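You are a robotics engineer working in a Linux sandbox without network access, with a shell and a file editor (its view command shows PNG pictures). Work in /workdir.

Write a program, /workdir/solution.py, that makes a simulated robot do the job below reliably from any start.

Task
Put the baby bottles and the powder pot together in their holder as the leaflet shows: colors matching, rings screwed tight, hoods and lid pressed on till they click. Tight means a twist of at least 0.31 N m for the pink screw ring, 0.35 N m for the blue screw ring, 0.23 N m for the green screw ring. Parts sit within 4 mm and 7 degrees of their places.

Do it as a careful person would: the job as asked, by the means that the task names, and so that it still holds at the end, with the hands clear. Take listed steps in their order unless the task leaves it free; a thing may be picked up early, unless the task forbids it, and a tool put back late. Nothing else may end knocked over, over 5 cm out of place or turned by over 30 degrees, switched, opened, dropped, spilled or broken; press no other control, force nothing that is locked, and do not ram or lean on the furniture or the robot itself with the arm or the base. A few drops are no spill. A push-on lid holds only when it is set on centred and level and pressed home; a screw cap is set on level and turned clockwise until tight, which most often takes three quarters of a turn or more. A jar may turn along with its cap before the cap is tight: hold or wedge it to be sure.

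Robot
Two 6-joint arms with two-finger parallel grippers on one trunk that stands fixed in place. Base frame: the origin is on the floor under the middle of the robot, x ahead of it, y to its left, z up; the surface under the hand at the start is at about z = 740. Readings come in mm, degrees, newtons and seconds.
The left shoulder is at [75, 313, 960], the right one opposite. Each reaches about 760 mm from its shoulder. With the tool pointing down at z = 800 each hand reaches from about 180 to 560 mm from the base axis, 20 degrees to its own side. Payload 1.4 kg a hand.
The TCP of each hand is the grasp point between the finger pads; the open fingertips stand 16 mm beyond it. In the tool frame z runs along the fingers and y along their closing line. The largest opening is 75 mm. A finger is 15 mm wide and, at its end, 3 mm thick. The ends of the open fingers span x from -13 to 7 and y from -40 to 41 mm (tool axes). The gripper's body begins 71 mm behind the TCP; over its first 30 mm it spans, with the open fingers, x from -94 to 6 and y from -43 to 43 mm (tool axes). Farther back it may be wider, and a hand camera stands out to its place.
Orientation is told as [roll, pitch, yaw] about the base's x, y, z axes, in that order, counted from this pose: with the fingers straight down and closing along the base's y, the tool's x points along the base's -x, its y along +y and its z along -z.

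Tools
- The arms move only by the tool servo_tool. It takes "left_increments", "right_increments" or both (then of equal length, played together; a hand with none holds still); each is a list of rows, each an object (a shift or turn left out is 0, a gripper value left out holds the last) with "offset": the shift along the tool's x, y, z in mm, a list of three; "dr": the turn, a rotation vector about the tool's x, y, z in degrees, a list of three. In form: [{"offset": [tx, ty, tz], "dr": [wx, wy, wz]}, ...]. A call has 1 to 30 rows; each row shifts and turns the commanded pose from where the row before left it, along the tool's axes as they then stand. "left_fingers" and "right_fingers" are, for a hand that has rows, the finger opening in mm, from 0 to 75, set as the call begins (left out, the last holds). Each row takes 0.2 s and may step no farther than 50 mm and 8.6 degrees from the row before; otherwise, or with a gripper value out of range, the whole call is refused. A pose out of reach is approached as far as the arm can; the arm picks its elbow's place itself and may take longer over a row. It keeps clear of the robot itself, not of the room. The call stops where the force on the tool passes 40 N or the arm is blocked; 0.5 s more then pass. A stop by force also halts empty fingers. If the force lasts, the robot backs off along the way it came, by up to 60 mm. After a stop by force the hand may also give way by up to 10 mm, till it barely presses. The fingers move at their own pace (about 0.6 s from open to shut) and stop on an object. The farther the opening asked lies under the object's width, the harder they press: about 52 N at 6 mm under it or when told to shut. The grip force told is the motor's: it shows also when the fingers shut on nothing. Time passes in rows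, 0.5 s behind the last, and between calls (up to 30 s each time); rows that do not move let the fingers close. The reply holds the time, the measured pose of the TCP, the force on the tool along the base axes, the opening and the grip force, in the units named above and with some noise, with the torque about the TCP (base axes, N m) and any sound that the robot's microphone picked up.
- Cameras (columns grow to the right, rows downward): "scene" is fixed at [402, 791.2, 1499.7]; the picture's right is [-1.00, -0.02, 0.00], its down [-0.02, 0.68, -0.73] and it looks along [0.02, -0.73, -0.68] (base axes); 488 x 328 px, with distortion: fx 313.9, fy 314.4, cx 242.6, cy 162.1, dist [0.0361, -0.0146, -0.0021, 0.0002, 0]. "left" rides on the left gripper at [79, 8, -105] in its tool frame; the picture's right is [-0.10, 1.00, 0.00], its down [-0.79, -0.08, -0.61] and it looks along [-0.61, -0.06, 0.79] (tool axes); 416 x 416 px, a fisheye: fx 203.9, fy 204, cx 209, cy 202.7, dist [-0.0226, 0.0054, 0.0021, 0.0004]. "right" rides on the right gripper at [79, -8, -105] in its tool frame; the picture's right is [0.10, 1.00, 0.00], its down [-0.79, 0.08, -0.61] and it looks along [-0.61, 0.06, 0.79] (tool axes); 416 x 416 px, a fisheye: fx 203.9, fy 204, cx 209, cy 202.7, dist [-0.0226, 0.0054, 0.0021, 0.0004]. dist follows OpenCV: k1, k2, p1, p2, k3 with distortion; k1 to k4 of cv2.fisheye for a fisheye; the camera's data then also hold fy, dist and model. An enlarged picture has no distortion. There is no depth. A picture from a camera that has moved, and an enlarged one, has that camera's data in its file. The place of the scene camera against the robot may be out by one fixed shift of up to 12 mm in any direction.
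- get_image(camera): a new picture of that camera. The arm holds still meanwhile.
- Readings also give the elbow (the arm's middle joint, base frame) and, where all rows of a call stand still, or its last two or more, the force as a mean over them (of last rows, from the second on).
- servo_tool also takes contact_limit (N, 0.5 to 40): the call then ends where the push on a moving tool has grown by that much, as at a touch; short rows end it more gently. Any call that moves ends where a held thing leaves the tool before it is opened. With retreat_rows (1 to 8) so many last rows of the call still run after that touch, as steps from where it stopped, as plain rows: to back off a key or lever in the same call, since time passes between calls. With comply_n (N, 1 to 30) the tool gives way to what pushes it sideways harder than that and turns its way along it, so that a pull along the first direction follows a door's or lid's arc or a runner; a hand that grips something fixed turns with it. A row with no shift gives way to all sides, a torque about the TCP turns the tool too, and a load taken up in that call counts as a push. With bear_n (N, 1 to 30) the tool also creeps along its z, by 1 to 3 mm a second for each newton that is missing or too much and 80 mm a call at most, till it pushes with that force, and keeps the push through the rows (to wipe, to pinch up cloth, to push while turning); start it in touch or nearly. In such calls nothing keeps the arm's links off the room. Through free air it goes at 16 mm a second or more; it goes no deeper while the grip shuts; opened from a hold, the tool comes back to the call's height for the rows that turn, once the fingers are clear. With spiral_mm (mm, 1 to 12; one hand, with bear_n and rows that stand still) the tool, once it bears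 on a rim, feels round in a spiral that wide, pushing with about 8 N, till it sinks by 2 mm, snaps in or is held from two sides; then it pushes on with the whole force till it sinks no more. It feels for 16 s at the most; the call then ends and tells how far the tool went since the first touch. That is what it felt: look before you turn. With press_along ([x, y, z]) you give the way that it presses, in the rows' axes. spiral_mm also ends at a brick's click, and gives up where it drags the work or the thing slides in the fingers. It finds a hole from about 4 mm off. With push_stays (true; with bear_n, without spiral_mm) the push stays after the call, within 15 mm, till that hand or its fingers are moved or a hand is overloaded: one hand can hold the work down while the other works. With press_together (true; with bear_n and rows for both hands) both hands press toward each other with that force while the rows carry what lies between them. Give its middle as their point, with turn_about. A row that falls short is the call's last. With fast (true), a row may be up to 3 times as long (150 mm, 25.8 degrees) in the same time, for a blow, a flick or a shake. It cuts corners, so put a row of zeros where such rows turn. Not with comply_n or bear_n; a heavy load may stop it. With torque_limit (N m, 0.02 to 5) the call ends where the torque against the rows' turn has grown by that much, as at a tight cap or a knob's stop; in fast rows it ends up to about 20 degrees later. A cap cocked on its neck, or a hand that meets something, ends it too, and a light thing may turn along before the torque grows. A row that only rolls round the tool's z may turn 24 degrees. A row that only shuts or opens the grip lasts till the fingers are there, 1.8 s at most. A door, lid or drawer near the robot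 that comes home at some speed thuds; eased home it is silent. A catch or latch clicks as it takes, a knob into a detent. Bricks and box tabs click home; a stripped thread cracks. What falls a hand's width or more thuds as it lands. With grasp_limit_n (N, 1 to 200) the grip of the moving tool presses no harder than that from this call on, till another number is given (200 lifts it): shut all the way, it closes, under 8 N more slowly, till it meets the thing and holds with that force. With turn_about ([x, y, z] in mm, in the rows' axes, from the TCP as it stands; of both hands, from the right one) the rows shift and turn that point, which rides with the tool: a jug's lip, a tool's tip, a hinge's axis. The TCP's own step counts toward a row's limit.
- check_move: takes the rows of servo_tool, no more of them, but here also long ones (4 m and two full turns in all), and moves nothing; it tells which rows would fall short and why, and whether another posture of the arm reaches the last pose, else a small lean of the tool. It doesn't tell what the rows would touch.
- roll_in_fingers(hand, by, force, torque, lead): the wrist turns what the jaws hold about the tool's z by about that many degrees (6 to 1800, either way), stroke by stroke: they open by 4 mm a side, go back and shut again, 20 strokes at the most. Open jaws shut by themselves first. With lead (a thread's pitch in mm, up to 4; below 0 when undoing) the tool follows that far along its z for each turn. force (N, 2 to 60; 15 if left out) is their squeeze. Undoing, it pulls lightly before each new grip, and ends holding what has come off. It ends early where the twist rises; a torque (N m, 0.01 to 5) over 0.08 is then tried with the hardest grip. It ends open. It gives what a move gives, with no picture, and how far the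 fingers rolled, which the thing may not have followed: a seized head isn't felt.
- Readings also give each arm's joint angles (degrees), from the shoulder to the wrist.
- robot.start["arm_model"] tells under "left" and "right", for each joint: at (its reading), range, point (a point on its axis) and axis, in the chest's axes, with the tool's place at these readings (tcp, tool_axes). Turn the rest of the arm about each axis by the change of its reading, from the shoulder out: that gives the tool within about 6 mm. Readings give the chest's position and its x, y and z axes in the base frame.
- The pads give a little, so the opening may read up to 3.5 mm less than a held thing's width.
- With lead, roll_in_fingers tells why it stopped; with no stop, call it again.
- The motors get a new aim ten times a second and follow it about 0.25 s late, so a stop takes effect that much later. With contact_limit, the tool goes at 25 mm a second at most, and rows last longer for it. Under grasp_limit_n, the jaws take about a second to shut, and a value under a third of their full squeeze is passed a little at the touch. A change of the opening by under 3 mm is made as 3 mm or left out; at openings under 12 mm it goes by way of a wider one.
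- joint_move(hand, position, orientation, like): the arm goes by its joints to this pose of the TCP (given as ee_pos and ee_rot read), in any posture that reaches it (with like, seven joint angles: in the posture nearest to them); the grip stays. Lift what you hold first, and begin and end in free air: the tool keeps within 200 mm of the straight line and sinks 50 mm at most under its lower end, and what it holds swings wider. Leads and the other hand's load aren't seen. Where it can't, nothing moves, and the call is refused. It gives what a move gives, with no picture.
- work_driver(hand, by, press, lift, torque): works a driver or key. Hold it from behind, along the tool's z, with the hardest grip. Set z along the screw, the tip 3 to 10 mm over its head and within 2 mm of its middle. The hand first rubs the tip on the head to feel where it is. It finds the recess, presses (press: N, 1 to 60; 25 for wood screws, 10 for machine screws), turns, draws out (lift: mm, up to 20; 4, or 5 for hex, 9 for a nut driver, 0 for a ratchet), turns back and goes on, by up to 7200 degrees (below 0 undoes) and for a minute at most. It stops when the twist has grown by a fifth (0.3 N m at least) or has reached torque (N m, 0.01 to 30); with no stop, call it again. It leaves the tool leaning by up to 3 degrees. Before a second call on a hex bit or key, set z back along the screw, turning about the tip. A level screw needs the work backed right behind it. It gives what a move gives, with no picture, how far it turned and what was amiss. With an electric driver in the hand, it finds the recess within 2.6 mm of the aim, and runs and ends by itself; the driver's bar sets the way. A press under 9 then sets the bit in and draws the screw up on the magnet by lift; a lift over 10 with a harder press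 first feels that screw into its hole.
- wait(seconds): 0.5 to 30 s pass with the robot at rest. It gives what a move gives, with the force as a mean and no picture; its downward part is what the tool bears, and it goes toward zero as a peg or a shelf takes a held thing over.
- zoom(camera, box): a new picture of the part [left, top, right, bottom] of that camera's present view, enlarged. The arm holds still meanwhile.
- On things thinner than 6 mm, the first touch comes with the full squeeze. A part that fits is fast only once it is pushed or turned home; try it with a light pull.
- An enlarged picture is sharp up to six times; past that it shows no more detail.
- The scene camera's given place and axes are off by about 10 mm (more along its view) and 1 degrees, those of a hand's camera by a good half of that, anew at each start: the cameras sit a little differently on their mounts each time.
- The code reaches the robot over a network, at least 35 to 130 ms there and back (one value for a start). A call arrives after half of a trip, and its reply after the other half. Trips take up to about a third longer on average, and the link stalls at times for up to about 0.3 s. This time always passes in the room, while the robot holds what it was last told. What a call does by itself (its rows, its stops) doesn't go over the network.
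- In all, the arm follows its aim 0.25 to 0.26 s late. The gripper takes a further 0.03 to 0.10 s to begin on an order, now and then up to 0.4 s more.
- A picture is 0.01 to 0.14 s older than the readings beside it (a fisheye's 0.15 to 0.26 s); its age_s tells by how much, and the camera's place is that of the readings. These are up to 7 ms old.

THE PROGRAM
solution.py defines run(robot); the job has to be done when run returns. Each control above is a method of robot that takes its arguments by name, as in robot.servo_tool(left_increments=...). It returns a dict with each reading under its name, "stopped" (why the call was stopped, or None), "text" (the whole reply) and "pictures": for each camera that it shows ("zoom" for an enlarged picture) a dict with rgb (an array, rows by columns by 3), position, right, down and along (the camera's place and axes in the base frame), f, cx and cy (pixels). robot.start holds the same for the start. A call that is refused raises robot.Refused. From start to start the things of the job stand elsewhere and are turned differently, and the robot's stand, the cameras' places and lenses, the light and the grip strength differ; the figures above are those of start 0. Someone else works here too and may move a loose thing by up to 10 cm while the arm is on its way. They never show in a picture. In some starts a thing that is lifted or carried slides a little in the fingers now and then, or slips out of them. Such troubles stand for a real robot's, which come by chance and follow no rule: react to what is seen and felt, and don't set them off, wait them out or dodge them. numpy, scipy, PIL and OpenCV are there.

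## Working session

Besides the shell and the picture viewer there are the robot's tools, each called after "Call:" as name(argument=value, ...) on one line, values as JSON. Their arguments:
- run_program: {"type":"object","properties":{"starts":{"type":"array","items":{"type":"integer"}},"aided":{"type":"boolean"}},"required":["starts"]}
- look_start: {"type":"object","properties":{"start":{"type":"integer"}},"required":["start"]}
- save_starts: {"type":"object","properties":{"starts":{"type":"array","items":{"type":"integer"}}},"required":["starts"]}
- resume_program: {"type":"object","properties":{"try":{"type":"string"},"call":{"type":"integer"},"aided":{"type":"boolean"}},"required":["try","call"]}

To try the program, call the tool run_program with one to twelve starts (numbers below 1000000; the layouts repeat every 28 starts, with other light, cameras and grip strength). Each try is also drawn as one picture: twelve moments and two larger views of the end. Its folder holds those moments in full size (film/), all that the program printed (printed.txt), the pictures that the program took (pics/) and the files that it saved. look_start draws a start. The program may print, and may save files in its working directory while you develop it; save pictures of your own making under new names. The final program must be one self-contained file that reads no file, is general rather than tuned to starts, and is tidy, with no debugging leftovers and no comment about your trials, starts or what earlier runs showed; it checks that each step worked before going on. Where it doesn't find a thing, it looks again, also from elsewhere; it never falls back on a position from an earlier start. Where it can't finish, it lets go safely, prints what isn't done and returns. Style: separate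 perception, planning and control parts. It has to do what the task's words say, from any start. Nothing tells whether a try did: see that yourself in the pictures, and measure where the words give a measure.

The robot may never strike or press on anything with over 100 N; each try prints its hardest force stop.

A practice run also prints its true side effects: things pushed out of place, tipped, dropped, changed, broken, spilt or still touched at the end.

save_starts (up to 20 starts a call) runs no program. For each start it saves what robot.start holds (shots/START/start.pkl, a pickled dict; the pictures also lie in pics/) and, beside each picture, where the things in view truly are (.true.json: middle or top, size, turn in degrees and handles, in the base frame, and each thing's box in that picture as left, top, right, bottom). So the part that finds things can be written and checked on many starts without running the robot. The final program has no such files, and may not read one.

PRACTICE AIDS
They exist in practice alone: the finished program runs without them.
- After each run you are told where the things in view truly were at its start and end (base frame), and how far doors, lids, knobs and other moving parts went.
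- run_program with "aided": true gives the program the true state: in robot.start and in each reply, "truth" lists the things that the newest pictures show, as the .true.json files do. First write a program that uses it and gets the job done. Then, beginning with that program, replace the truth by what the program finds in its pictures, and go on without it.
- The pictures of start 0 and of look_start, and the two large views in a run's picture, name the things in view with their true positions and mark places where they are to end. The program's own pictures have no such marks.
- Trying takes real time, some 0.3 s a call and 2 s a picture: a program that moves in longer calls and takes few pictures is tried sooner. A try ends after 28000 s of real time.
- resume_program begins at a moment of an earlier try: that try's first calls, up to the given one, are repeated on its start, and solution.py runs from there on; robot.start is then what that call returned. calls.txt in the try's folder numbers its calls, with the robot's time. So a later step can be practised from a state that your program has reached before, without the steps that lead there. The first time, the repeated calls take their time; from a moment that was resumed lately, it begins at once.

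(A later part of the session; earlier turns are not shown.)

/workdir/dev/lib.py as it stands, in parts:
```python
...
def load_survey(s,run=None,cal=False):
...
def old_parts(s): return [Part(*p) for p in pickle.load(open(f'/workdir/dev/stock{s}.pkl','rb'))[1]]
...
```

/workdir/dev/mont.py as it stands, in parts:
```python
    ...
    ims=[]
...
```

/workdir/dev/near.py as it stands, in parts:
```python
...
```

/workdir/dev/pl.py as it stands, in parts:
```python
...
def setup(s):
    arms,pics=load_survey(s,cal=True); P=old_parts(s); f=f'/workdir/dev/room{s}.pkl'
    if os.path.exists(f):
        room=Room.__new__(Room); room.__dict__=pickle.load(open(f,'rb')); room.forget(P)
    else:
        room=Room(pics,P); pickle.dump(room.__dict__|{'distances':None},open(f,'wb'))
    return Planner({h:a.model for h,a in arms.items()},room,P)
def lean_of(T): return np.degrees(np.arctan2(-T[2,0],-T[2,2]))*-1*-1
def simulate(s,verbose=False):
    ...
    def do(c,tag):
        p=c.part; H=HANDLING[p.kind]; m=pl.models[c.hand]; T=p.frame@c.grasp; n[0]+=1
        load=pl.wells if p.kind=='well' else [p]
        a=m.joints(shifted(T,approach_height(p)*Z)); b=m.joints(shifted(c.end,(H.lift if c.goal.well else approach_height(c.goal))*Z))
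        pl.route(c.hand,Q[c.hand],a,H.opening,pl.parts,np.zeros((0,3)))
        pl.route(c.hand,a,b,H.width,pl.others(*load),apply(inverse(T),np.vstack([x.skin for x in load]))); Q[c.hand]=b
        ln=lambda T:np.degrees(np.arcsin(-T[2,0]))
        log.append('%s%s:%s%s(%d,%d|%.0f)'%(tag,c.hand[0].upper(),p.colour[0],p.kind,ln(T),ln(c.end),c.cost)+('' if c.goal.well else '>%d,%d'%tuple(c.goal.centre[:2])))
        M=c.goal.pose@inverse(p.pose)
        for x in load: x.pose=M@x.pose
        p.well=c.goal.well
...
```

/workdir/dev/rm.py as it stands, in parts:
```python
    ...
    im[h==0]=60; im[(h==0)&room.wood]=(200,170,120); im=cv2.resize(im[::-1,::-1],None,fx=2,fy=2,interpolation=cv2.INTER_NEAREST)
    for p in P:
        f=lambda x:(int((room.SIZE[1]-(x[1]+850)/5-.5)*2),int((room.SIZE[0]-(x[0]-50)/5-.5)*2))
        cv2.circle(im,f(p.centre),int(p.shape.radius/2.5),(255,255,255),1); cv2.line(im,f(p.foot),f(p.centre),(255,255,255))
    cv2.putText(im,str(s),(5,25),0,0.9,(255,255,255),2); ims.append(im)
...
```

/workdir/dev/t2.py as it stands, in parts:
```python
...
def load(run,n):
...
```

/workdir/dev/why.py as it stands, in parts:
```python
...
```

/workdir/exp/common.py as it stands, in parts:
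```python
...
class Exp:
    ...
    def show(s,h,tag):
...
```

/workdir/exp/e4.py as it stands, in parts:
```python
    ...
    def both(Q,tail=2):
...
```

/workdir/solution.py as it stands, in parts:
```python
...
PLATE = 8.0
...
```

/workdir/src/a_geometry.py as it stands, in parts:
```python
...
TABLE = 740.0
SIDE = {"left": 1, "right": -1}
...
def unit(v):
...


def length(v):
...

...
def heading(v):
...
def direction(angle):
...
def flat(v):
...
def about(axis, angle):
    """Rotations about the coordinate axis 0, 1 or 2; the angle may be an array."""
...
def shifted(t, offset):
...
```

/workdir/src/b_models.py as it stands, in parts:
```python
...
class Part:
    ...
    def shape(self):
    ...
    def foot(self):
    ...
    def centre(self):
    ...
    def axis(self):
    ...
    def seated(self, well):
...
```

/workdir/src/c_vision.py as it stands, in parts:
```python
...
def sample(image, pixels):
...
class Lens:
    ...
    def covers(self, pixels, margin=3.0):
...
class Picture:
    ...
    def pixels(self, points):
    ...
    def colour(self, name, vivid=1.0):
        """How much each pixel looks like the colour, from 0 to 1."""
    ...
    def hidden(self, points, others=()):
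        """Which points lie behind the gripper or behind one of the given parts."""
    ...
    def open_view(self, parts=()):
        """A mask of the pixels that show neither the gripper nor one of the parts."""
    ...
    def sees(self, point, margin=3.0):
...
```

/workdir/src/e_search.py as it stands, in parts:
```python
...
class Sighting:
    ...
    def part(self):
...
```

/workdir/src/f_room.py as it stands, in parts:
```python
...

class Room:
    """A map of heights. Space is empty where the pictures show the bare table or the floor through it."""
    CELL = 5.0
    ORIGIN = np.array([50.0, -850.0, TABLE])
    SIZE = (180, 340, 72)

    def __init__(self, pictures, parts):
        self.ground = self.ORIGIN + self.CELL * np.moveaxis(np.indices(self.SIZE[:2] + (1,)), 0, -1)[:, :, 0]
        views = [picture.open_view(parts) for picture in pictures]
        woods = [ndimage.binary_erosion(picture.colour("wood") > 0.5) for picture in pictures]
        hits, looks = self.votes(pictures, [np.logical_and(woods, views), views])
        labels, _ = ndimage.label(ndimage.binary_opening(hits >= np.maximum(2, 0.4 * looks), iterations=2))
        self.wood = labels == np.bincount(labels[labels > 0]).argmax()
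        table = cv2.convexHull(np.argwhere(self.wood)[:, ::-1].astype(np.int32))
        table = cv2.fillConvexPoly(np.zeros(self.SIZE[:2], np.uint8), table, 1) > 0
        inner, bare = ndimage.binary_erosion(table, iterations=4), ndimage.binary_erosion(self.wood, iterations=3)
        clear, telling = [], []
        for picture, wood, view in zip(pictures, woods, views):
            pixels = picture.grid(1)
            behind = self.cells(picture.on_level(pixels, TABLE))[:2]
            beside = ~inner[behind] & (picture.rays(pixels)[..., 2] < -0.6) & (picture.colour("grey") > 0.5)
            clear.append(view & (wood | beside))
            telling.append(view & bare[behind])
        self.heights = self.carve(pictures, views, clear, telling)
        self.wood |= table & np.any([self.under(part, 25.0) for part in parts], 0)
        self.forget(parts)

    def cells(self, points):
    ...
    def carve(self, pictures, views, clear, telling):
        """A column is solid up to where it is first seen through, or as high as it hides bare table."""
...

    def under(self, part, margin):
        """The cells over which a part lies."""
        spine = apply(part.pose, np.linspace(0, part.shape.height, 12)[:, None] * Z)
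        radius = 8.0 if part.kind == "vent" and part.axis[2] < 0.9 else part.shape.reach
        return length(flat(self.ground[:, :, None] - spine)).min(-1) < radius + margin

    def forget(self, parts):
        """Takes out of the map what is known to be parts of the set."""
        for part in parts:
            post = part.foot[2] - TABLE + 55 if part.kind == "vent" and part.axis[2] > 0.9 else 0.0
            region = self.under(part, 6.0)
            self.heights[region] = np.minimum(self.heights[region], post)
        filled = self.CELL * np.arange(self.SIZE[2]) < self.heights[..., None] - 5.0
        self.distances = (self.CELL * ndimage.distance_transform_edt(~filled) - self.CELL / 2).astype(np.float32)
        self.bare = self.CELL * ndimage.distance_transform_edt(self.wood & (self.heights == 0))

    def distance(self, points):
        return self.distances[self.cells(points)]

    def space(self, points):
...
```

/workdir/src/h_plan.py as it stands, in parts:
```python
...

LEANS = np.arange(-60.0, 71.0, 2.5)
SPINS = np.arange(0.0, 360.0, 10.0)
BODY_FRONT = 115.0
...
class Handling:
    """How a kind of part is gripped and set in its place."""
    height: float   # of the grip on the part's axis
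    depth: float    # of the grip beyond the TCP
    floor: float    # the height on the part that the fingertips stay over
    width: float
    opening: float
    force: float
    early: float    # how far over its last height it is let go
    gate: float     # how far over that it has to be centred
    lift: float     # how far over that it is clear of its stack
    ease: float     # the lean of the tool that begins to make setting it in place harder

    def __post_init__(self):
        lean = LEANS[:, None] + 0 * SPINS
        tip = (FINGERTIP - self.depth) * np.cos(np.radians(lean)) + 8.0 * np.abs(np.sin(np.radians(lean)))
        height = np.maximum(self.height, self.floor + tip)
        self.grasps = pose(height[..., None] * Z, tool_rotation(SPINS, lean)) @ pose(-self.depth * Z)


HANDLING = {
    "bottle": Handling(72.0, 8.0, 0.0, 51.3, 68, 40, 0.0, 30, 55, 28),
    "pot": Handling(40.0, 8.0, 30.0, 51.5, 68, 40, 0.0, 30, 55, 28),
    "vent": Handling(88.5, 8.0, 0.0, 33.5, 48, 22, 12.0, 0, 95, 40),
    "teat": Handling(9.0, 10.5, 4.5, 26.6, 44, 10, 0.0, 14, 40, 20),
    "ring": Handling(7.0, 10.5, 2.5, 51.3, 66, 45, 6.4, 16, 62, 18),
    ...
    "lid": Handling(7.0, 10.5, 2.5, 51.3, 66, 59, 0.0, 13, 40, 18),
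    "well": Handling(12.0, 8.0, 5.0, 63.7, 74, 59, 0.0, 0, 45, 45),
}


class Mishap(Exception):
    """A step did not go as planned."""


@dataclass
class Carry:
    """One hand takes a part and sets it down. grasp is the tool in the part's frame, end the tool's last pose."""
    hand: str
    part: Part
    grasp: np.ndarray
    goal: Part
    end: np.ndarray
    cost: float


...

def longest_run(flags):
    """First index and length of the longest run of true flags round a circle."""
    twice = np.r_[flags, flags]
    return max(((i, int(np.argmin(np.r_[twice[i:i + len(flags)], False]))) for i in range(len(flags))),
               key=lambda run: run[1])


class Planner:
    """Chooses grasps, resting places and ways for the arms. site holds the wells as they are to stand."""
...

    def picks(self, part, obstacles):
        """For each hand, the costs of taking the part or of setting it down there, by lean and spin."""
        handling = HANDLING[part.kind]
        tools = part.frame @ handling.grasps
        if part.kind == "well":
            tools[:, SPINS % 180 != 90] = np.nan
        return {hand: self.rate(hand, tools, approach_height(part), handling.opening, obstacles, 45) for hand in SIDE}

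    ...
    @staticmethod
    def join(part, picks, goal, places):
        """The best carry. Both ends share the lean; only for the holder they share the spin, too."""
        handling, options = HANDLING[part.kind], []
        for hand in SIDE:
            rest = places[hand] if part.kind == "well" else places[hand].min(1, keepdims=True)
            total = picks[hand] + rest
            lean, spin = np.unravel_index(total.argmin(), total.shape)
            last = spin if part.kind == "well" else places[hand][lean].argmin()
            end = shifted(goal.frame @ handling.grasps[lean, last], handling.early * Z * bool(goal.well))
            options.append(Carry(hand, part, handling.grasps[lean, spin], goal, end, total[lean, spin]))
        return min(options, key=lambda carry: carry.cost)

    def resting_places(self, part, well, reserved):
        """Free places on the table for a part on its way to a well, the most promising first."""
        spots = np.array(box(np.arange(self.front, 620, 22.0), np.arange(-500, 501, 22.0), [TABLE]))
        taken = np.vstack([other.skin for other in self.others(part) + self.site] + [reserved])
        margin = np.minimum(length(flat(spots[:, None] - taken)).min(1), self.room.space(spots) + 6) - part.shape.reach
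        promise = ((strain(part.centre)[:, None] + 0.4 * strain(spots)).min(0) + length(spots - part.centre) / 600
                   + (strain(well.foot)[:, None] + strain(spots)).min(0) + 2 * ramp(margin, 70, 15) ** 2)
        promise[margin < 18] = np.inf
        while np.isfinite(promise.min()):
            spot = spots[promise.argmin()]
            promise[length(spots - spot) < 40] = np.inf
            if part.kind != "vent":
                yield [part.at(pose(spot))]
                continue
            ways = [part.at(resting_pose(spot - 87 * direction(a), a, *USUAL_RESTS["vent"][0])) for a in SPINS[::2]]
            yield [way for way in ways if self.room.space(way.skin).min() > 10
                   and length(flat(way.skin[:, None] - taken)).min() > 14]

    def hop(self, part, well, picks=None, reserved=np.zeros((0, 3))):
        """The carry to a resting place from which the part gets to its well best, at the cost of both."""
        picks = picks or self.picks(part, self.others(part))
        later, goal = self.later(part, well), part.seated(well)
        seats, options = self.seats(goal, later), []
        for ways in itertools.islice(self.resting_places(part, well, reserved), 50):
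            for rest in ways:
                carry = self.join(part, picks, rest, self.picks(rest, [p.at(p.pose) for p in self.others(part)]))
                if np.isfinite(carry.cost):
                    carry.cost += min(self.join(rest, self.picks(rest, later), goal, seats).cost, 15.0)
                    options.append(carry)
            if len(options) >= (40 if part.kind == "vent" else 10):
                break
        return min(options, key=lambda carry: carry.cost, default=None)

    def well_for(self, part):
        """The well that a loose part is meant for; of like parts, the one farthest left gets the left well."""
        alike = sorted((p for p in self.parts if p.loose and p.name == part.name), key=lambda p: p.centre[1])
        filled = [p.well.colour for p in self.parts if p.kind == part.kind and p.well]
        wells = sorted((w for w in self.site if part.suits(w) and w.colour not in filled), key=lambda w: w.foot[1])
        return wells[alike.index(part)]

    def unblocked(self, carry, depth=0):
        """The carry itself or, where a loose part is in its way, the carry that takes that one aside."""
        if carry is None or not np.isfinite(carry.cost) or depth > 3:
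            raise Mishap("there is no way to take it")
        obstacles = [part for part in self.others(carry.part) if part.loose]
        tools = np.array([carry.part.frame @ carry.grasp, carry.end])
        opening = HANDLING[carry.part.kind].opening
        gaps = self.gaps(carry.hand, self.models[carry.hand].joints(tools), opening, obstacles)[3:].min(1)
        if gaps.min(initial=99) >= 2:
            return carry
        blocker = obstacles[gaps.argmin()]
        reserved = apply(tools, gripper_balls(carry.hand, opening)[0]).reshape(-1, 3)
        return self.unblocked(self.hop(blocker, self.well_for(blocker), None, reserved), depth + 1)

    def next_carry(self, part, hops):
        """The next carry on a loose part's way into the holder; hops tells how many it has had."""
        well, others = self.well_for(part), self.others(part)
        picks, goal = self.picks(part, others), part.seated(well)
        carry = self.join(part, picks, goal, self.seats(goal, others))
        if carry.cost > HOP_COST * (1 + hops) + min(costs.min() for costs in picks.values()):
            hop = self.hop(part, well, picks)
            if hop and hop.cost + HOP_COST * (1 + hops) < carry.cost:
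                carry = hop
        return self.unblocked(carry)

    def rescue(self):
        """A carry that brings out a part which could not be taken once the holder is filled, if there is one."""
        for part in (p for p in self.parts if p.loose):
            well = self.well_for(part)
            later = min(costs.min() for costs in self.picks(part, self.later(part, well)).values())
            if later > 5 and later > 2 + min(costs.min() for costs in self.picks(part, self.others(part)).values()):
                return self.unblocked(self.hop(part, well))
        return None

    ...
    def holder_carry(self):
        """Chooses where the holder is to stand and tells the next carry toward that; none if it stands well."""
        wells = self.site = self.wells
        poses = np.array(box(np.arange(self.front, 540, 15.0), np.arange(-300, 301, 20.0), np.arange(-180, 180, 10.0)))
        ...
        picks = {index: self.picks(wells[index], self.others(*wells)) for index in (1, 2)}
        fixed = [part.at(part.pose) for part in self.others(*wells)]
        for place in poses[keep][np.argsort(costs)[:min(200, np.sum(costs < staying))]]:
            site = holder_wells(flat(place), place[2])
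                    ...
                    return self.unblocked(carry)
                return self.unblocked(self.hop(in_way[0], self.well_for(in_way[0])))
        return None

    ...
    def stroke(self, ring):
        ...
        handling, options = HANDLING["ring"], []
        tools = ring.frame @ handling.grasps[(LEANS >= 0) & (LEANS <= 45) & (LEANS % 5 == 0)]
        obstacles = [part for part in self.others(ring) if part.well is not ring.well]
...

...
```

View /workdir/view/a.png

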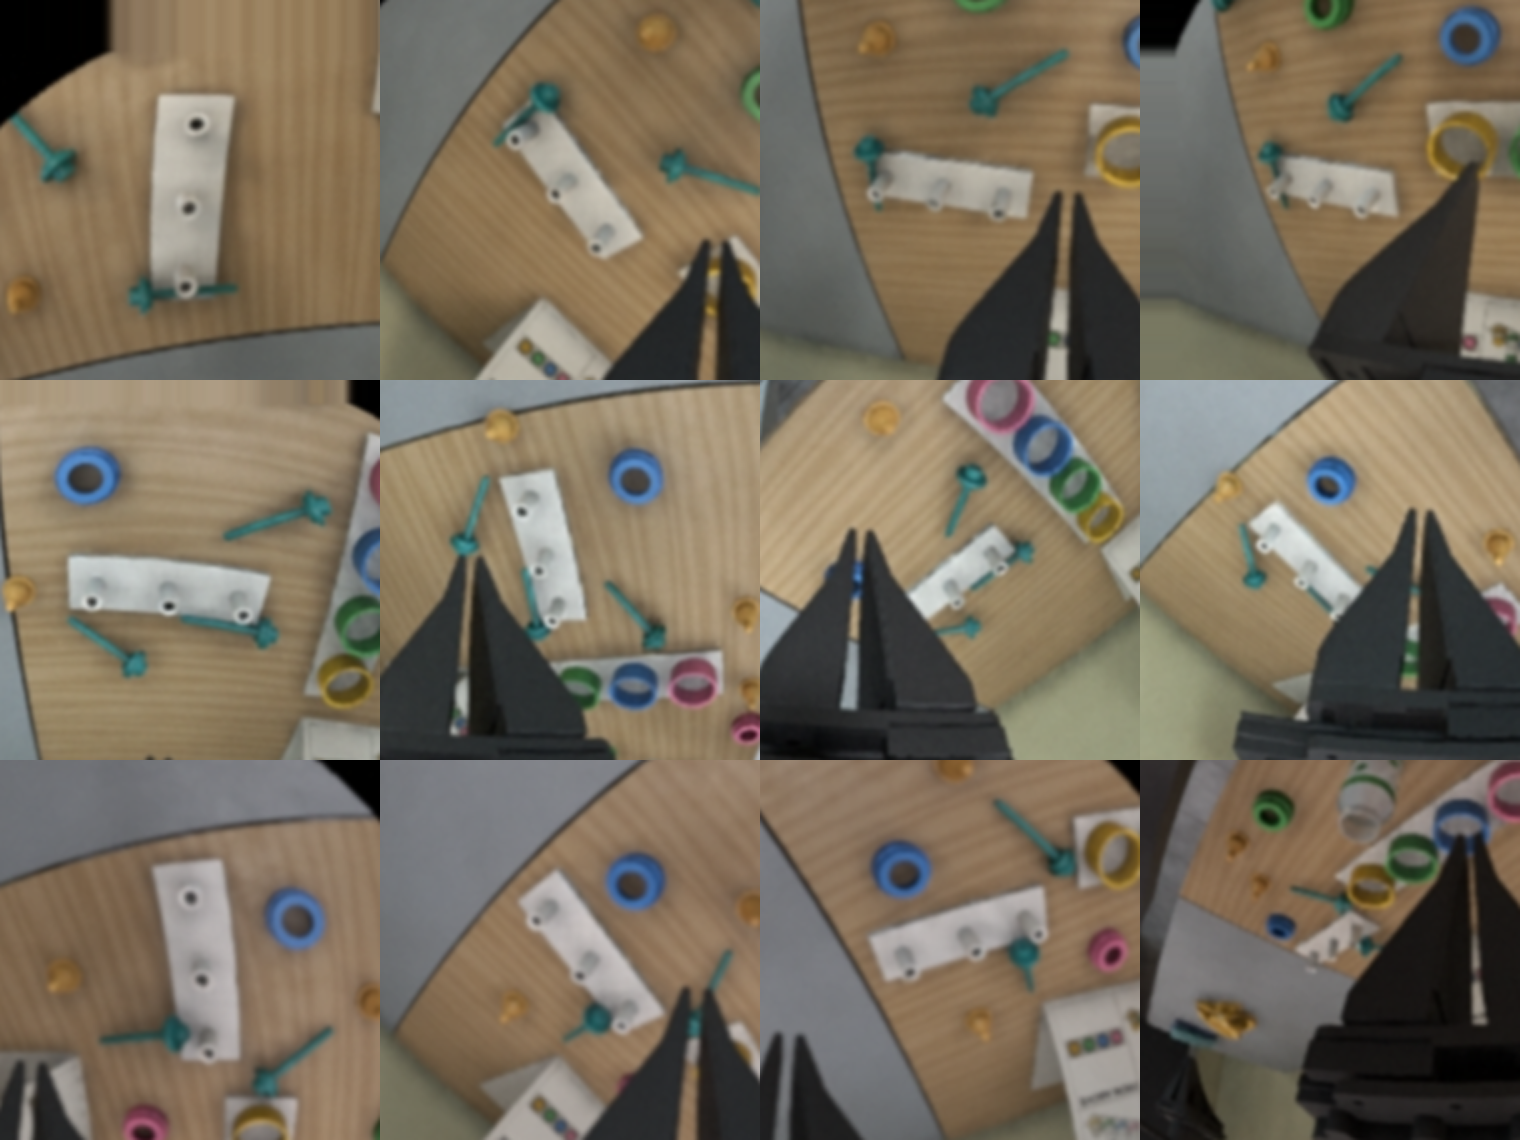

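```bash
cd /workdir/dev; export OMP_NUM_THREADS=1 OPENBLAS_NUM_THREADS=1; cat > stand.py <<'E'
from lib import *
for s in map(int,sys.argv[1:]):
    arms,pics=load_survey(s,cal=True); P=old_parts(s)
    room=Room.__new__(Room); room.__dict__=pickle.load(open(f'room{s}.pkl','rb'))
    lab,n=ndimage.label((room.heights>0))
    for k in range(1,n+1):
        m=lab==k; A=m.sum()*25
        if not 6000<A<22000: continue
        g=room.ground[m][:,:2].astype(np.float32); (cx,cy),(w,h),a=cv2.minAreaRect(g)
        if w<h: w,h,a=h,w,a+90
        if not(150<w<260 and h<120): continue
        c=np.array([cx,cy,TABLE])
        ps=[p for p in pics if p.sees(c,50) and length(p.eye-c)<520 and not p.hidden(c+np.outer([-90,0,90],direction(a))).any()]
        U,V,H=np.meshgrid(np.arange(-110,110,1.5),np.arange(-30,30,1.5),np.arange(20,70,2.),indexing='ij')
        pts=c+U[...,None]*direction(a)+V[...,None]*direction(a+90)+H[...,None]*Z
        sc=0
        for p in ps:
            L=np.log(p.rgb.mean(-1)+5); D=cv2.GaussianBlur(L,(0,0),3.)-L
            sc=sc+sample(D,p.pixels(pts.reshape(len(U),-1,3))).reshape(U.shape)
        out=[]
        for lo,hi in((-110,-40),(-35,35),(40,110)):
            i=np.unravel_index(np.where((U>lo)&(U<hi),sc,-9).argmax(),U.shape); out.append((float(U[i]),float(V[i]),float(H[i]),round(float(sc[i])/len(ps),2)))
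        print(s,'c',c[:2].round(),'size %.0f x %.0f a %.0f'%(w,h,a),len(ps),out,'hmax',room.heights[m].max().round())
E
python3 stand.py 0 1 2 3 4 5 6 7 8 9 10 11 12 13 14 15 16 17 18 19 20 21 22 23 24 25 26 27
```

```text
0 c [ 592. -285.] size 190 x 65 a 90 3 [(-65.0, 4.5, 46.0, 0.57), (4.0, 4.5, 44.0, 0.69), (71.5, 6.0, 48.0, 0.52)] hmax 83.0
1 c [ 566. -315.] size 199 x 72 a 102 5 [(-66.5, 3.0, 44.0, 0.51), (2.5, 3.0, 44.0, 0.54), (70.0, 1.5, 44.0, 0.62)] hmax 136.0
2 c [432. 637.] size 175 x 35 a 90 2 [(-41.0, 4.5, 24.0, 0.39), (-30.5, -30.0, 62.0, 0.3), (49.0, 3.0, 20.0, 0.26)] hmax 57.0
2 c [ 547. -328.] size 195 x 65 a 90 6 [(-65.0, 6.0, 46.0, 0.37), (2.5, 6.0, 46.0, 0.42), (68.5, 6.0, 46.0, 0.44)] hmax 110.0
3 c [ 520. -348.] size 195 x 70 a 90 6 [(-68.0, 1.5, 44.0, 0.39), (-0.5, 1.5, 44.0, 0.44), (68.5, 1.5, 44.0, 0.38)] hmax 92.0
4 c [ 535. -482.] size 195 x 70 a 90 7 [(-63.5, 3.0, 46.0, 0.44), (2.5, 3.0, 44.0, 0.59), (71.5, 3.0, 44.0, 0.58)] hmax 92.0Traceback (most recent call last):
  File "/workdir/dev/stand.py", line 22, in <module>
    i=np.unravel_index(np.where((U>lo)&(U<hi),sc,-9).argmax(),U.shape); out.append((float(U[i]),float(V[i]),float(H[i]),round(float(sc[i])/len(ps),2)))
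                                                                                                                                    ~~^^^
TypeError: 'int' object is not subscriptable
```

```bash
cd /workdir && python3 - <<'E'
import re
p='src/f_room.py'; s=open(p).read()
s=s.replace('''        self.heights = self.carve(pictures, views, clear, telling)
''','''        self.heights = self.carve(pictures, views, clear, telling)
        self.posts = self.find_posts(pictures, [picture.open_view() for picture in pictures])
''')
s=s.replace('''    def under(self, part, margin):''','''    def find_posts(self, pictures, views):
        """The three hollow posts of the vents' stand, told by their dark mouths; none if they don't show."""
        low = np.kron(ndimage.binary_dilation((self.heights > 0) & (self.heights < 150), iterations=2), np.ones((2, 2)))
        index = np.argwhere(low)
        points = self.ORIGIN + np.c_[(index - 0.5) * self.CELL / 2, np.full(len(index), POST_HEIGHT)]
        darkness, looks = np.zeros((2,) + low.shape)
        for picture, view in zip(pictures, views):
            light, pixels = np.log(picture.rgb.mean(-1) + 5), picture.pixels(points)
            shown = picture.lens.covers(pixels) & (length(points - picture.eye) < 500)
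            u, v = np.round(pixels[shown]).astype(int).T
            darkness[tuple(index[shown].T)] += ((cv2.GaussianBlur(light, (0, 0), 3.0) - light) * view)[v, u]
            looks[tuple(index[shown].T)] += view[v, u]
        darkness = ndimage.grey_dilation(darkness / (looks + 1), (2, 2))
        steps = POST_PITCH * direction(np.arange(0.0, 180.0, 2.0))[:, None] * [[-1], [0], [1]]
        middles = np.argsort(-darkness[tuple(index.T)])[:400]
        trios = np.round(index[middles, None, None] + steps[..., :2] * 2 / self.CELL).astype(int)
        scores = ndimage.map_coordinates(darkness, np.moveaxis(trios, -1, 0), order=0)
        best = np.unravel_index(np.sqrt(np.maximum(scores, 0)).sum(-1).argmax(), scores.shape[:2])
        return points[middles[best[0]]] + steps[best[1]] if np.median(scores[best]) > 0.15 else np.zeros((0, 3))

    def under(self, part, margin):''')
s=s.replace('''        for part in parts:
            post = part.foot[2] - TABLE + 55 if part.kind == "vent" and part.axis[2] > 0.9 else 0.0
            region = self.under(part, 6.0)
            self.heights[region] = np.minimum(self.heights[region], post)
''','''        for part in parts:
            self.heights[self.under(part, 6.0)] = 0.0
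        if len(self.posts):
            line = unit(self.posts[2] - self.posts[0])
            beyond = (np.abs((self.ground - self.posts[1]) @ np.c_[line, np.cross(Z, line)]) - STAND_HALF).max(-1)
            self.heights[beyond < 22] = 0.0
            self.heights[beyond < 1] = PLATE + 2
            self.heights[length(flat(self.ground[:, :, None] - self.posts)).min(-1) < 9] = POST_HEIGHT + 6
''')
s=s.replace('''

class Room:''','''

POST_HEIGHT, POST_PITCH, STAND_HALF = 45.0, 68.5, np.array([95.0, 30.0])


class Room:''')
open(p,'w').write(s)
E
cd dev; export OMP_NUM_THREADS=1 OPENBLAS_NUM_THREADS=1
cat > rm2.py <<'E'
from lib import *
for s in map(int,sys.argv[1:]):
    arms,pics=load_survey(s,cal=True); P=old_parts(s); t=time.time(); room=Room(pics,P); print(s,'%.1f'%(time.time()-t),room.posts[:,:2].round().tolist(),flush=True)
    pickle.dump(room.__dict__|{'distances':None},open(f'/workdir/dev/room{s}.pkl','wb'))
E
(python3 rm2.py $(seq 0 13) > o1.txt 2>&1 &  python3 rm2.py $(seq 14 27) > o2.txt 2>&1; wait); cat o1.txt o2.txt;  python3 near.py 2,593,-431 5,545,-355 9,498,-110 6,509,-315 8,423,-519 12,681,-346 16,587,-307 7,600,-300 22,529,-301 23,611,-256 26,618,-174 27,620,-450
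```

```text
0 4.1 [[589.0, -352.0], [589.0, -284.0], [589.0, -215.0]]
1 4.2 [[573.0, -384.0], [561.0, -316.0], [549.0, -249.0]]
2 4.2 [[541.0, -397.0], [541.0, -329.0], [541.0, -260.0]]
3 4.1 [[516.0, -417.0], [516.0, -349.0], [516.0, -280.0]]
4 4.3 [[531.0, -547.0], [531.0, -479.0], [531.0, -410.0]]
5 4.0 [[669.0, -432.0], [666.0, -364.0], [664.0, -295.0]]
6 4.3 [[464.0, -437.0], [471.0, -369.0], [478.0, -301.0]]
7 3.8 [[691.0, -465.0], [696.0, -396.0], [701.0, -328.0]]
8 4.5 [[459.0, -509.0], [466.0, -441.0], [473.0, -373.0]]
9 4.5 [[496.0, -182.0], [496.0, -114.0], [496.0, -45.0]]
10 4.3 [[521.0, -457.0], [519.0, -389.0], [516.0, -320.0]]
11 4.0 [[619.0, -327.0], [614.0, -259.0], [609.0, -190.0]]
12 4.3 [[594.0, -535.0], [591.0, -466.0], [589.0, -398.0]]
13 4.1 [[586.0, -542.0], [586.0, -474.0], [586.0, -405.0]]
14 4.5 [[534.0, -505.0], [536.0, -436.0], [539.0, -368.0]]
15 4.1 [[589.0, -560.0], [591.0, -491.0], [594.0, -423.0]]
16 4.0 [[594.0, -450.0], [591.0, -381.0], [589.0, -313.0]]
17 4.1 [[564.0, -485.0], [569.0, -416.0], [574.0, -348.0]]
18 4.4 [[471.0, -560.0], [474.0, -491.0], [476.0, -423.0]]
19 4.3 [[487.0, -367.0], [494.0, -299.0], [501.0, -231.0]]
20 4.4 [[474.0, -565.0], [471.0, -496.0], [469.0, -428.0]]
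21 3.9 [[569.0, -377.0], [566.0, -309.0], [564.0, -240.0]]
22 4.2 [[534.0, -500.0], [534.0, -431.0], [534.0, -363.0]]
23 4.2 [[572.0, -381.0], [586.0, -314.0], [600.0, -247.0]]
24 4.1 [[584.0, -252.0], [584.0, -184.0], [584.0, -115.0]]
25 4.2 [[609.0, -537.0], [604.0, -469.0], [599.0, -400.0]]
26 4.3 [[584.0, -347.0], [584.0, -279.0], [584.0, -210.0]]
27 4.0 [[598.0, -524.0], [589.0, -456.0], [579.0, -388.0]]
```

View /workdir/view/a.png

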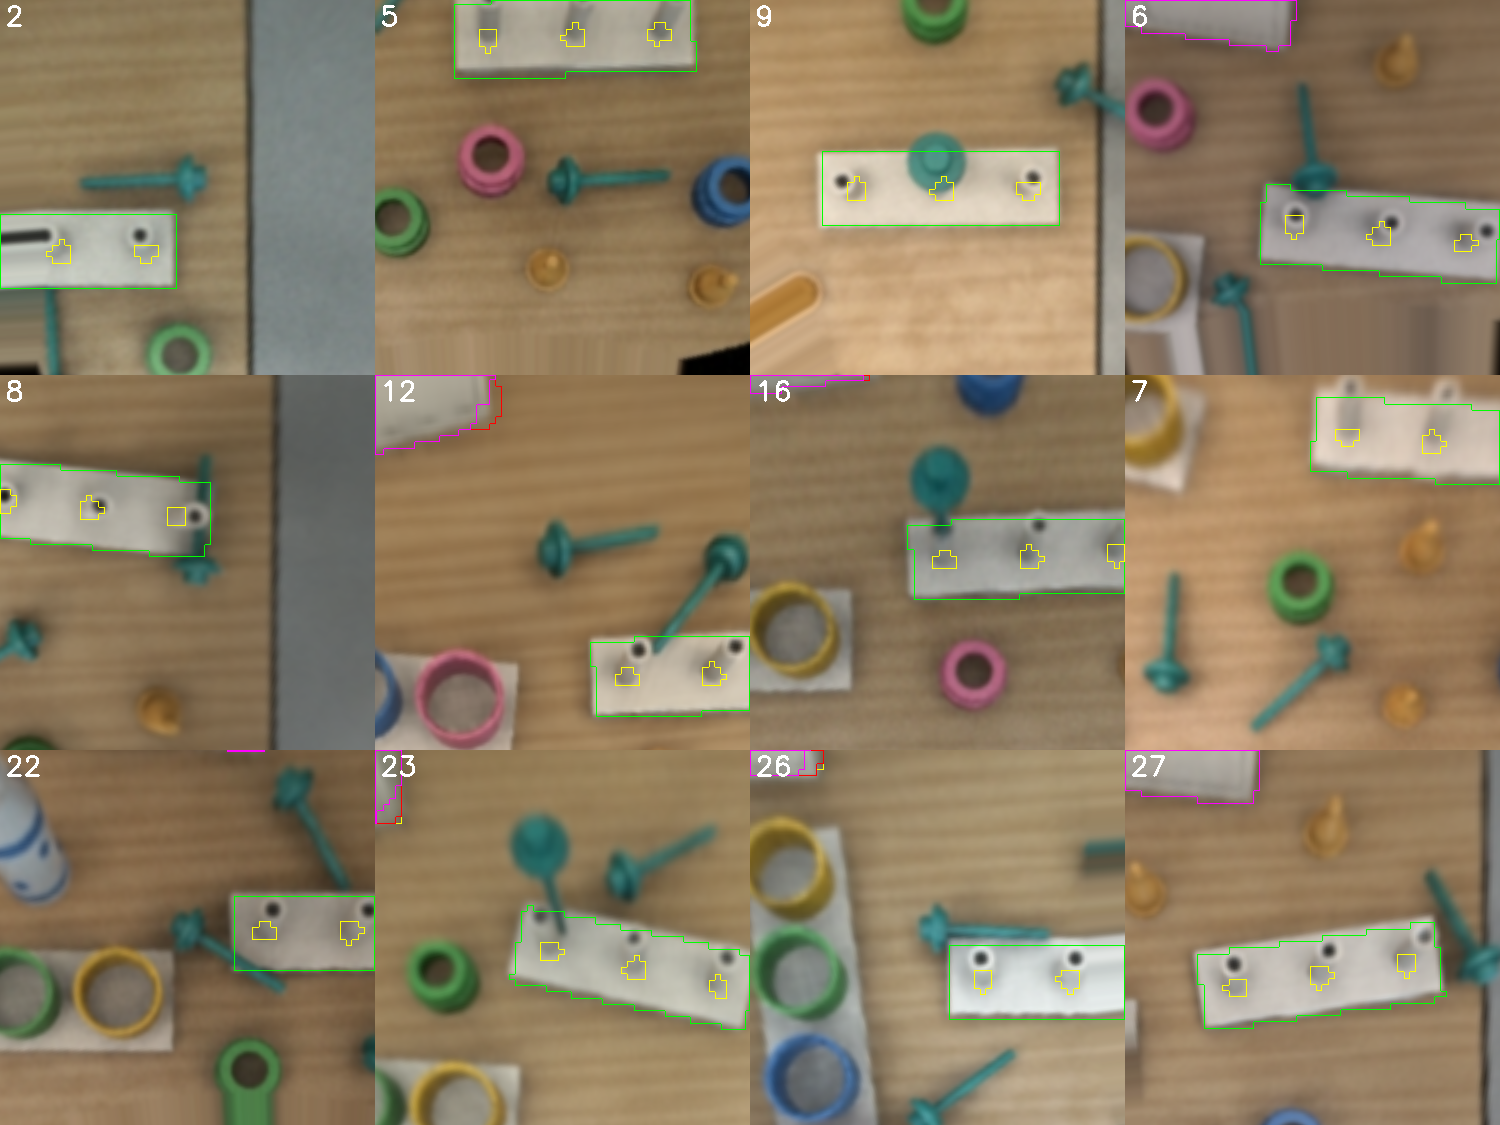

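```bash
cd /workdir && python3 - <<'E'
p='src/f_room.py'; s=open(p).read()
old=s[s.index("        if len(self.posts):\n"):s.index("        filled = self.CELL")]
s=s.replace(old,'''        stand = self.stand_distance(self.ground)
        self.heights[stand < 22] = 0.0
''')
s=s.replace("self.wood & (self.heights == 0))","self.wood & (self.heights == 0) & (stand > 0))")
s=s.replace('''    def distance(self, points):
        return self.distances[self.cells(points)]
''','''    def stand_distance(self, points):
        distance = np.full(points.shape[:-1], 99.0)
        if len(self.posts):
            near = length(points - self.posts[1]) < 170
            x, y, z = ((points[near] - self.posts[1]) @ about(2, heading(self.posts[2] - self.posts[0]))).T
            plate = np.c_[np.abs(x) - STAND_HALF[0], np.abs(y) - STAND_HALF[1], z + POST_HEIGHT - PLATE]
            posts = np.c_[np.hypot(np.minimum(np.abs(x), np.abs(np.abs(x) - POST_PITCH)), y) - POST_RADIUS, z - 2]
            distance[near] = np.minimum(length(np.maximum(plate, 0)), length(np.maximum(posts, 0)))
        return distance

    def distance(self, points):
        return np.minimum(self.distances[self.cells(points)], self.stand_distance(points))
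''')
s=s.replace("POST_HEIGHT, POST_PITCH, STAND_HALF = 45.0, 68.5, np.array([95.0, 30.0])","POST_HEIGHT, POST_RADIUS, POST_PITCH = 45.0, 9.0, 68.5\nSTAND_HALF = (95.0, 30.0)")
open(p,'w').write(s)

p='src/h_plan.py'; s=open(p).read()
s=s.replace('''LEANS = np.arange(-60.0, 71.0, 2.5)
''','')
s=s.replace('''    ease: float     # the lean of the tool that begins to make setting it in place harder

    def __post_init__(self):
        lean = LEANS[:, None] + 0 * SPINS
''','''    ease: float     # the lean of the tool that begins to make setting it in place harder
    leans: tuple = ((-60, 70),)

    def __post_init__(self):
        lean = np.concatenate([np.arange(low, high + 1, 2.5) for low, high in self.leans])[:, None] + 0 * SPINS
''')
s=s.replace('''Handling(88.5, 8.0, 0.0, 33.5, 48, 22, 12.0, 0, 95, 40),''','''Handling(88.5, 8.0, 0.0, 33.5, 48, 22, 12.0, 0, 95, 40, ((-110, 135),)),''')
s=s.replace('''    "well": Handling(12.0, 8.0, 5.0, 63.7, 74, 59, 0.0, 0, 45, 45),
}
''','''    "well": Handling(12.0, 8.0, 5.0, 63.7, 74, 59, 0.0, 0, 45, 45),
}
# Grips that only serve to bring a part out of a tight or a far place: a vent's tube, a ring's collar, a teat's tip.
SPARE_GRIPS = {
    "vent": Handling(48.0, 11.5, 0.0, 7.2, 24, 22, 0.0, 0, 0, 45, ((-135, -65), (82.5, 135))),
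    "ring": Handling(18.0, 12.5, 13.8, 43.0, 58, 25, 0.0, 0, 0, 45),
    "teat": Handling(29.0, 11.0, 0.0, 10.0, 32, 8, 0.0, 0, 0, 45),
}
''')
s=s.replace('''    hand: str
    part: Part
    grasp: np.ndarray
''','''    hand: str
    part: Part
    handling: Handling
    grasp: np.ndarray
''')
s=s.replace('''    def picks(self, part, obstacles):
        """For each hand, the costs of taking the part or of setting it down there, by lean and spin."""
        handling = HANDLING[part.kind]
''','''    def picks(self, part, obstacles, grips=HANDLING):
        """For each hand, the costs of taking the part or of setting it down there, by lean and spin."""
        handling = grips[part.kind]
''')
s=s.replace('''    def join(part, picks, goal, places):''','''    def join(part, picks, goal, places, grips=HANDLING):''')
s=s.replace('''        handling, options = HANDLING[part.kind], []
        for hand in SIDE:
            rest = places''','''        handling, options = grips[part.kind], []
        for hand in SIDE:
            rest = places''')
s=s.replace("Carry(hand, part, handling.grasps[lean, spin]","Carry(hand, part, handling, handling.grasps[lean, spin]")
old=s[s.index("    def hop(self"):s.index("    def well_for")]
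s=s.replace(old,'''    def hop(self, part, reserved=np.zeros((0, 3))):
        """The carry to a resting place from which the part gets to its well best, at the cost of both."""
        well, others = self.well_for(part), self.others(part)
        grips, picks = HANDLING, self.picks(part, others)
        if part.kind in SPARE_GRIPS and cheapest(self.picks(part, others, SPARE_GRIPS)) + 3 < cheapest(picks):
            grips, picks = SPARE_GRIPS, self.picks(part, others, SPARE_GRIPS)
        later, goal = self.later(part, well), part.seated(well)
        seats, options = self.seats(goal, later), []
        for ways in itertools.islice(self.resting_places(part, well, reserved), 50 * np.isfinite(cheapest(picks))):
            for rest in ways:
                carry = self.join(part, picks, rest, self.picks(rest, others, grips), grips)
                if np.isfinite(carry.cost):
                    carry.cost += min(self.join(rest, self.picks(rest, later), goal, seats).cost, 15.0)
                    options.append(carry)
            if len(options) >= (40 if part.kind == "vent" else 10):
                break
        return min(options, key=lambda carry: carry.cost, default=None)

''')
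s=s.replace("        opening = HANDLING[carry.part.kind].opening\n","        opening = carry.handling.opening\n")
s=s.replace("self.hop(blocker, self.well_for(blocker), None, reserved)","self.hop(blocker, reserved)")
s=s.replace("min(costs.min() for costs in picks.values()):\n            hop = self.hop(part, well, picks)","cheapest(picks) or np.isinf(carry.cost):\n            hop = self.hop(part)")
s=s.replace('''            later = min(costs.min() for costs in self.picks(part, self.later(part, well)).values())
            if later > 5 and later > 2 + min(costs.min() for costs in self.picks(part, self.others(part)).values()):
                return self.unblocked(self.hop(part, well))''','''            later = cheapest(self.picks(part, self.later(part, well)))
            if later > 5 and later > 2 + cheapest(self.picks(part, self.others(part))):
                return self.unblocked(self.hop(part))''')
s=s.replace("self.hop(in_way[0], self.well_for(in_way[0]))","self.hop(in_way[0])")
s=s.replace("        fixed = [part.at(part.pose) for part in self.others(*wells)]\n","")
s=s.replace("def longest_run(flags):",'''def cheapest(costs):
    return min(own.min() for own in costs.values())


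def longest_run(flags):''')
s=s.replace("handling.grasps[(LEANS >= 0) & (LEANS <= 45) & (LEANS % 5 == 0)]","handling.grasps[24:43:2]")
s=s.replace('''        promise[margin < 18] = np.inf
''','''        promise[(margin < 18) | (length(flat(spots - part.centre)) < 45) & (part.kind != "vent")] = np.inf
''')
open(p,'w').write(s)
p='dev/pl.py'; s=open(p).read()
s=s.replace("H=HANDLING[p.kind]; m=","H=c.handling; m=")
s=s.replace("    return Planner(","""    for p in P:
        if p.kind=='vent' and p.centre[2]<757.3: p.pose=shifted(p.pose,(757.3-p.centre[2])*Z)
    return Planner(""")
s=s.replace("p.colour[0],p.kind,ln(T)","p.colour[0],p.kind+'*'*(H is not HANDLING[p.kind]),ln(T)")
open(p,'w').write(s)
E
cd dev; export OMP_NUM_THREADS=1 OPENBLAS_NUM_THREADS=1; (python3 why.py $(seq 0 13) > o1.txt 2>&1 &  python3 why.py $(seq 14 27) > o2.txt 2>&1; wait); cat o1.txt o2.txt
```

```text
5 teal vent [ 737. -256.  758.] r 679.0 az -38 cost inf ('right', array([ -1.3, 455. ,  -2.5,  24.2]), 42, np.int64(3))
7 teal vent [ 772. -273.  757.] r 713.0 az 144 cost inf ('right', array([ -3.6, 472.7,  20.2,  -9.6]), 51, np.int64(51))
10 teal vent [ 662. -114.  757.] r 630.0 az -65 cost inf None
11 blue ring [ 778. -262.  755.] r 719.0 az 0 cost inf ('right', array([ -2.8, 480.1, -10.8,  21.2]), 55, np.int64(45))
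12 teal vent [ 682. -346.  757.] r 624.0 az 109 cost inf ('right', array([  0.8, 445.2,  37. ,   9.4]), -8, np.int64(44))
15 teal vent [589. -77. 757.] r 574.0 az -1 cost 10.4 ('right', array([  7.8, 325.4,  61. , -21. ]), 23, np.int64(59))
16 blue ring [ 735. -349.  755.] r 677.0 az 0 cost inf ('right', array([  2.5, 460.8,  -2.2,   6. ]), 53, np.int64(68))
23 teal vent [ 652. -305.  757.] r 592.0 az 124 cost 11.7 ('right', array([  6.9, 426.8,  10.1, -11. ]), 39, np.int64(158))
```

```bash
cd /workdir/dev; export OMP_NUM_THREADS=1 OPENBLAS_NUM_THREADS=1; (timeout 560 python3 pl.py q $(seq 0 13) > o1.txt 2>&1 &  timeout 560 python3 pl.py q $(seq 14 27) > o2.txt 2>&1; wait); cat o1.txt o2.txt | cut -c1-260
```

```text
0 ok 23 carries 46s hL:bwell(32,32|1)>355,100 [l 200@5] [l 200@0] [l 200@5]
1 ok 19 carries 34s hR:gwell(7,7|0)>427,-25 [l 200@5] [r 200@10] [l 200@5]
2 ok 20 carries 46s hR:gwell(7,7|0)>413,-50 [r 200@10] [l 200@10] [l 200@5]
3 ok 21 carries 36s hL:bwell(7,7|0)>386,-5 [r 200@5] [l 200@5] [l 200@5]
4 ok 20 carries 33s [r 200@10] [r 200@10] [r 160@14]
5 ok 21 carries 32s hR:gwell(12,12|0)>367,60 [l 200@5] [r 200@5] [r 200@10]
6 ok 20 carries 38s hR:gwell(0,0|0)>247,-60 [r 200@5] [l 200@0] [r 200@5]
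7 FAIL loop L:bbottle(2,2|15)>451,402 L:bbottle(5,5|15)>495,380 61 carries 133s 
8 ok 19 carries 40s [r 200@5] [r 200@10] [r 200@5]
9 ok 19 carries 38s hL:gwell(-2,-2|0)>277,59 [r 200@5] [r 200@5] [r 200@5]
10 FAIL there is no way to take it R:tvent(24,-50|4) ?teal vent 9 carries 15s hR:gwell(5,5|0)>351,-60
11 FAIL there is no way to take it [r 200@5] ?blue ring 17 carries 54s hL:bwell(25,25|1)>401,0 [l 200@5] [r 200@5]
14 ok 20 carries 28s hR:gwell(2,2|0)>315,-20 [l 200@10] [l 200@5] [l 200@0]
15 ok 23 carries 42s hR:gwell(5,5|0)>360,40 [l 200@5] [r 200@5] [r 200@5]
16 ok 21 carries 33s hR:gwell(12,12|0)>332,-40 [l 200@5] [l 200@5] [r 200@10]
17 ok 22 carries 39s hR:gwell(7,7|0)>443,-94 [r 200@10] [r 200@10] [l 200@10]
18 ok 20 carries 38s hR:gwell(-2,-2|0)>419,-106 [r 200@5] [r 200@10] [r 200@0]
19 ok 23 carries 52s hR:gwell(-2,-2|0)>322,57 [r 200@5] [l 200@5] [r 200@10]
20 ok 17 carries 20s [r 200@10] [r 200@5] [r 200@5]
21 ok 20 carries 24s hR:bwell(-7,-7|1)>344,-80 [r 200@10] [r 200@0] [r 200@5]
22 ok 22 carries 44s hR:bwell(14,14|0)>303,40 [l 200@5] [l 200@0] [r 200@10]
23 ok 20 carries 20s hR:gwell(0,0|0)>400,-10 [l 200@5] [l 200@5] [r 200@5]
24 ok 24 carries 59s hL:bwell(10,10|0)>347,60 [l 200@5] [l 200@5] [l 200@10]
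25 ok 20 carries 48s hR:bwell(20,20|1)>351,0 [r 200@5] [r 200@5] [l 200@5]
26 ok 22 carries 49s hR:bwell(-2,-2|0)>343,0 [r 200@5] [r 200@5] [l 200@5]
27 ok 22 carries 38s hR:gwell(7,7|0)>338,-40 [r 200@10] [l 200@5] [l 200@5]
```

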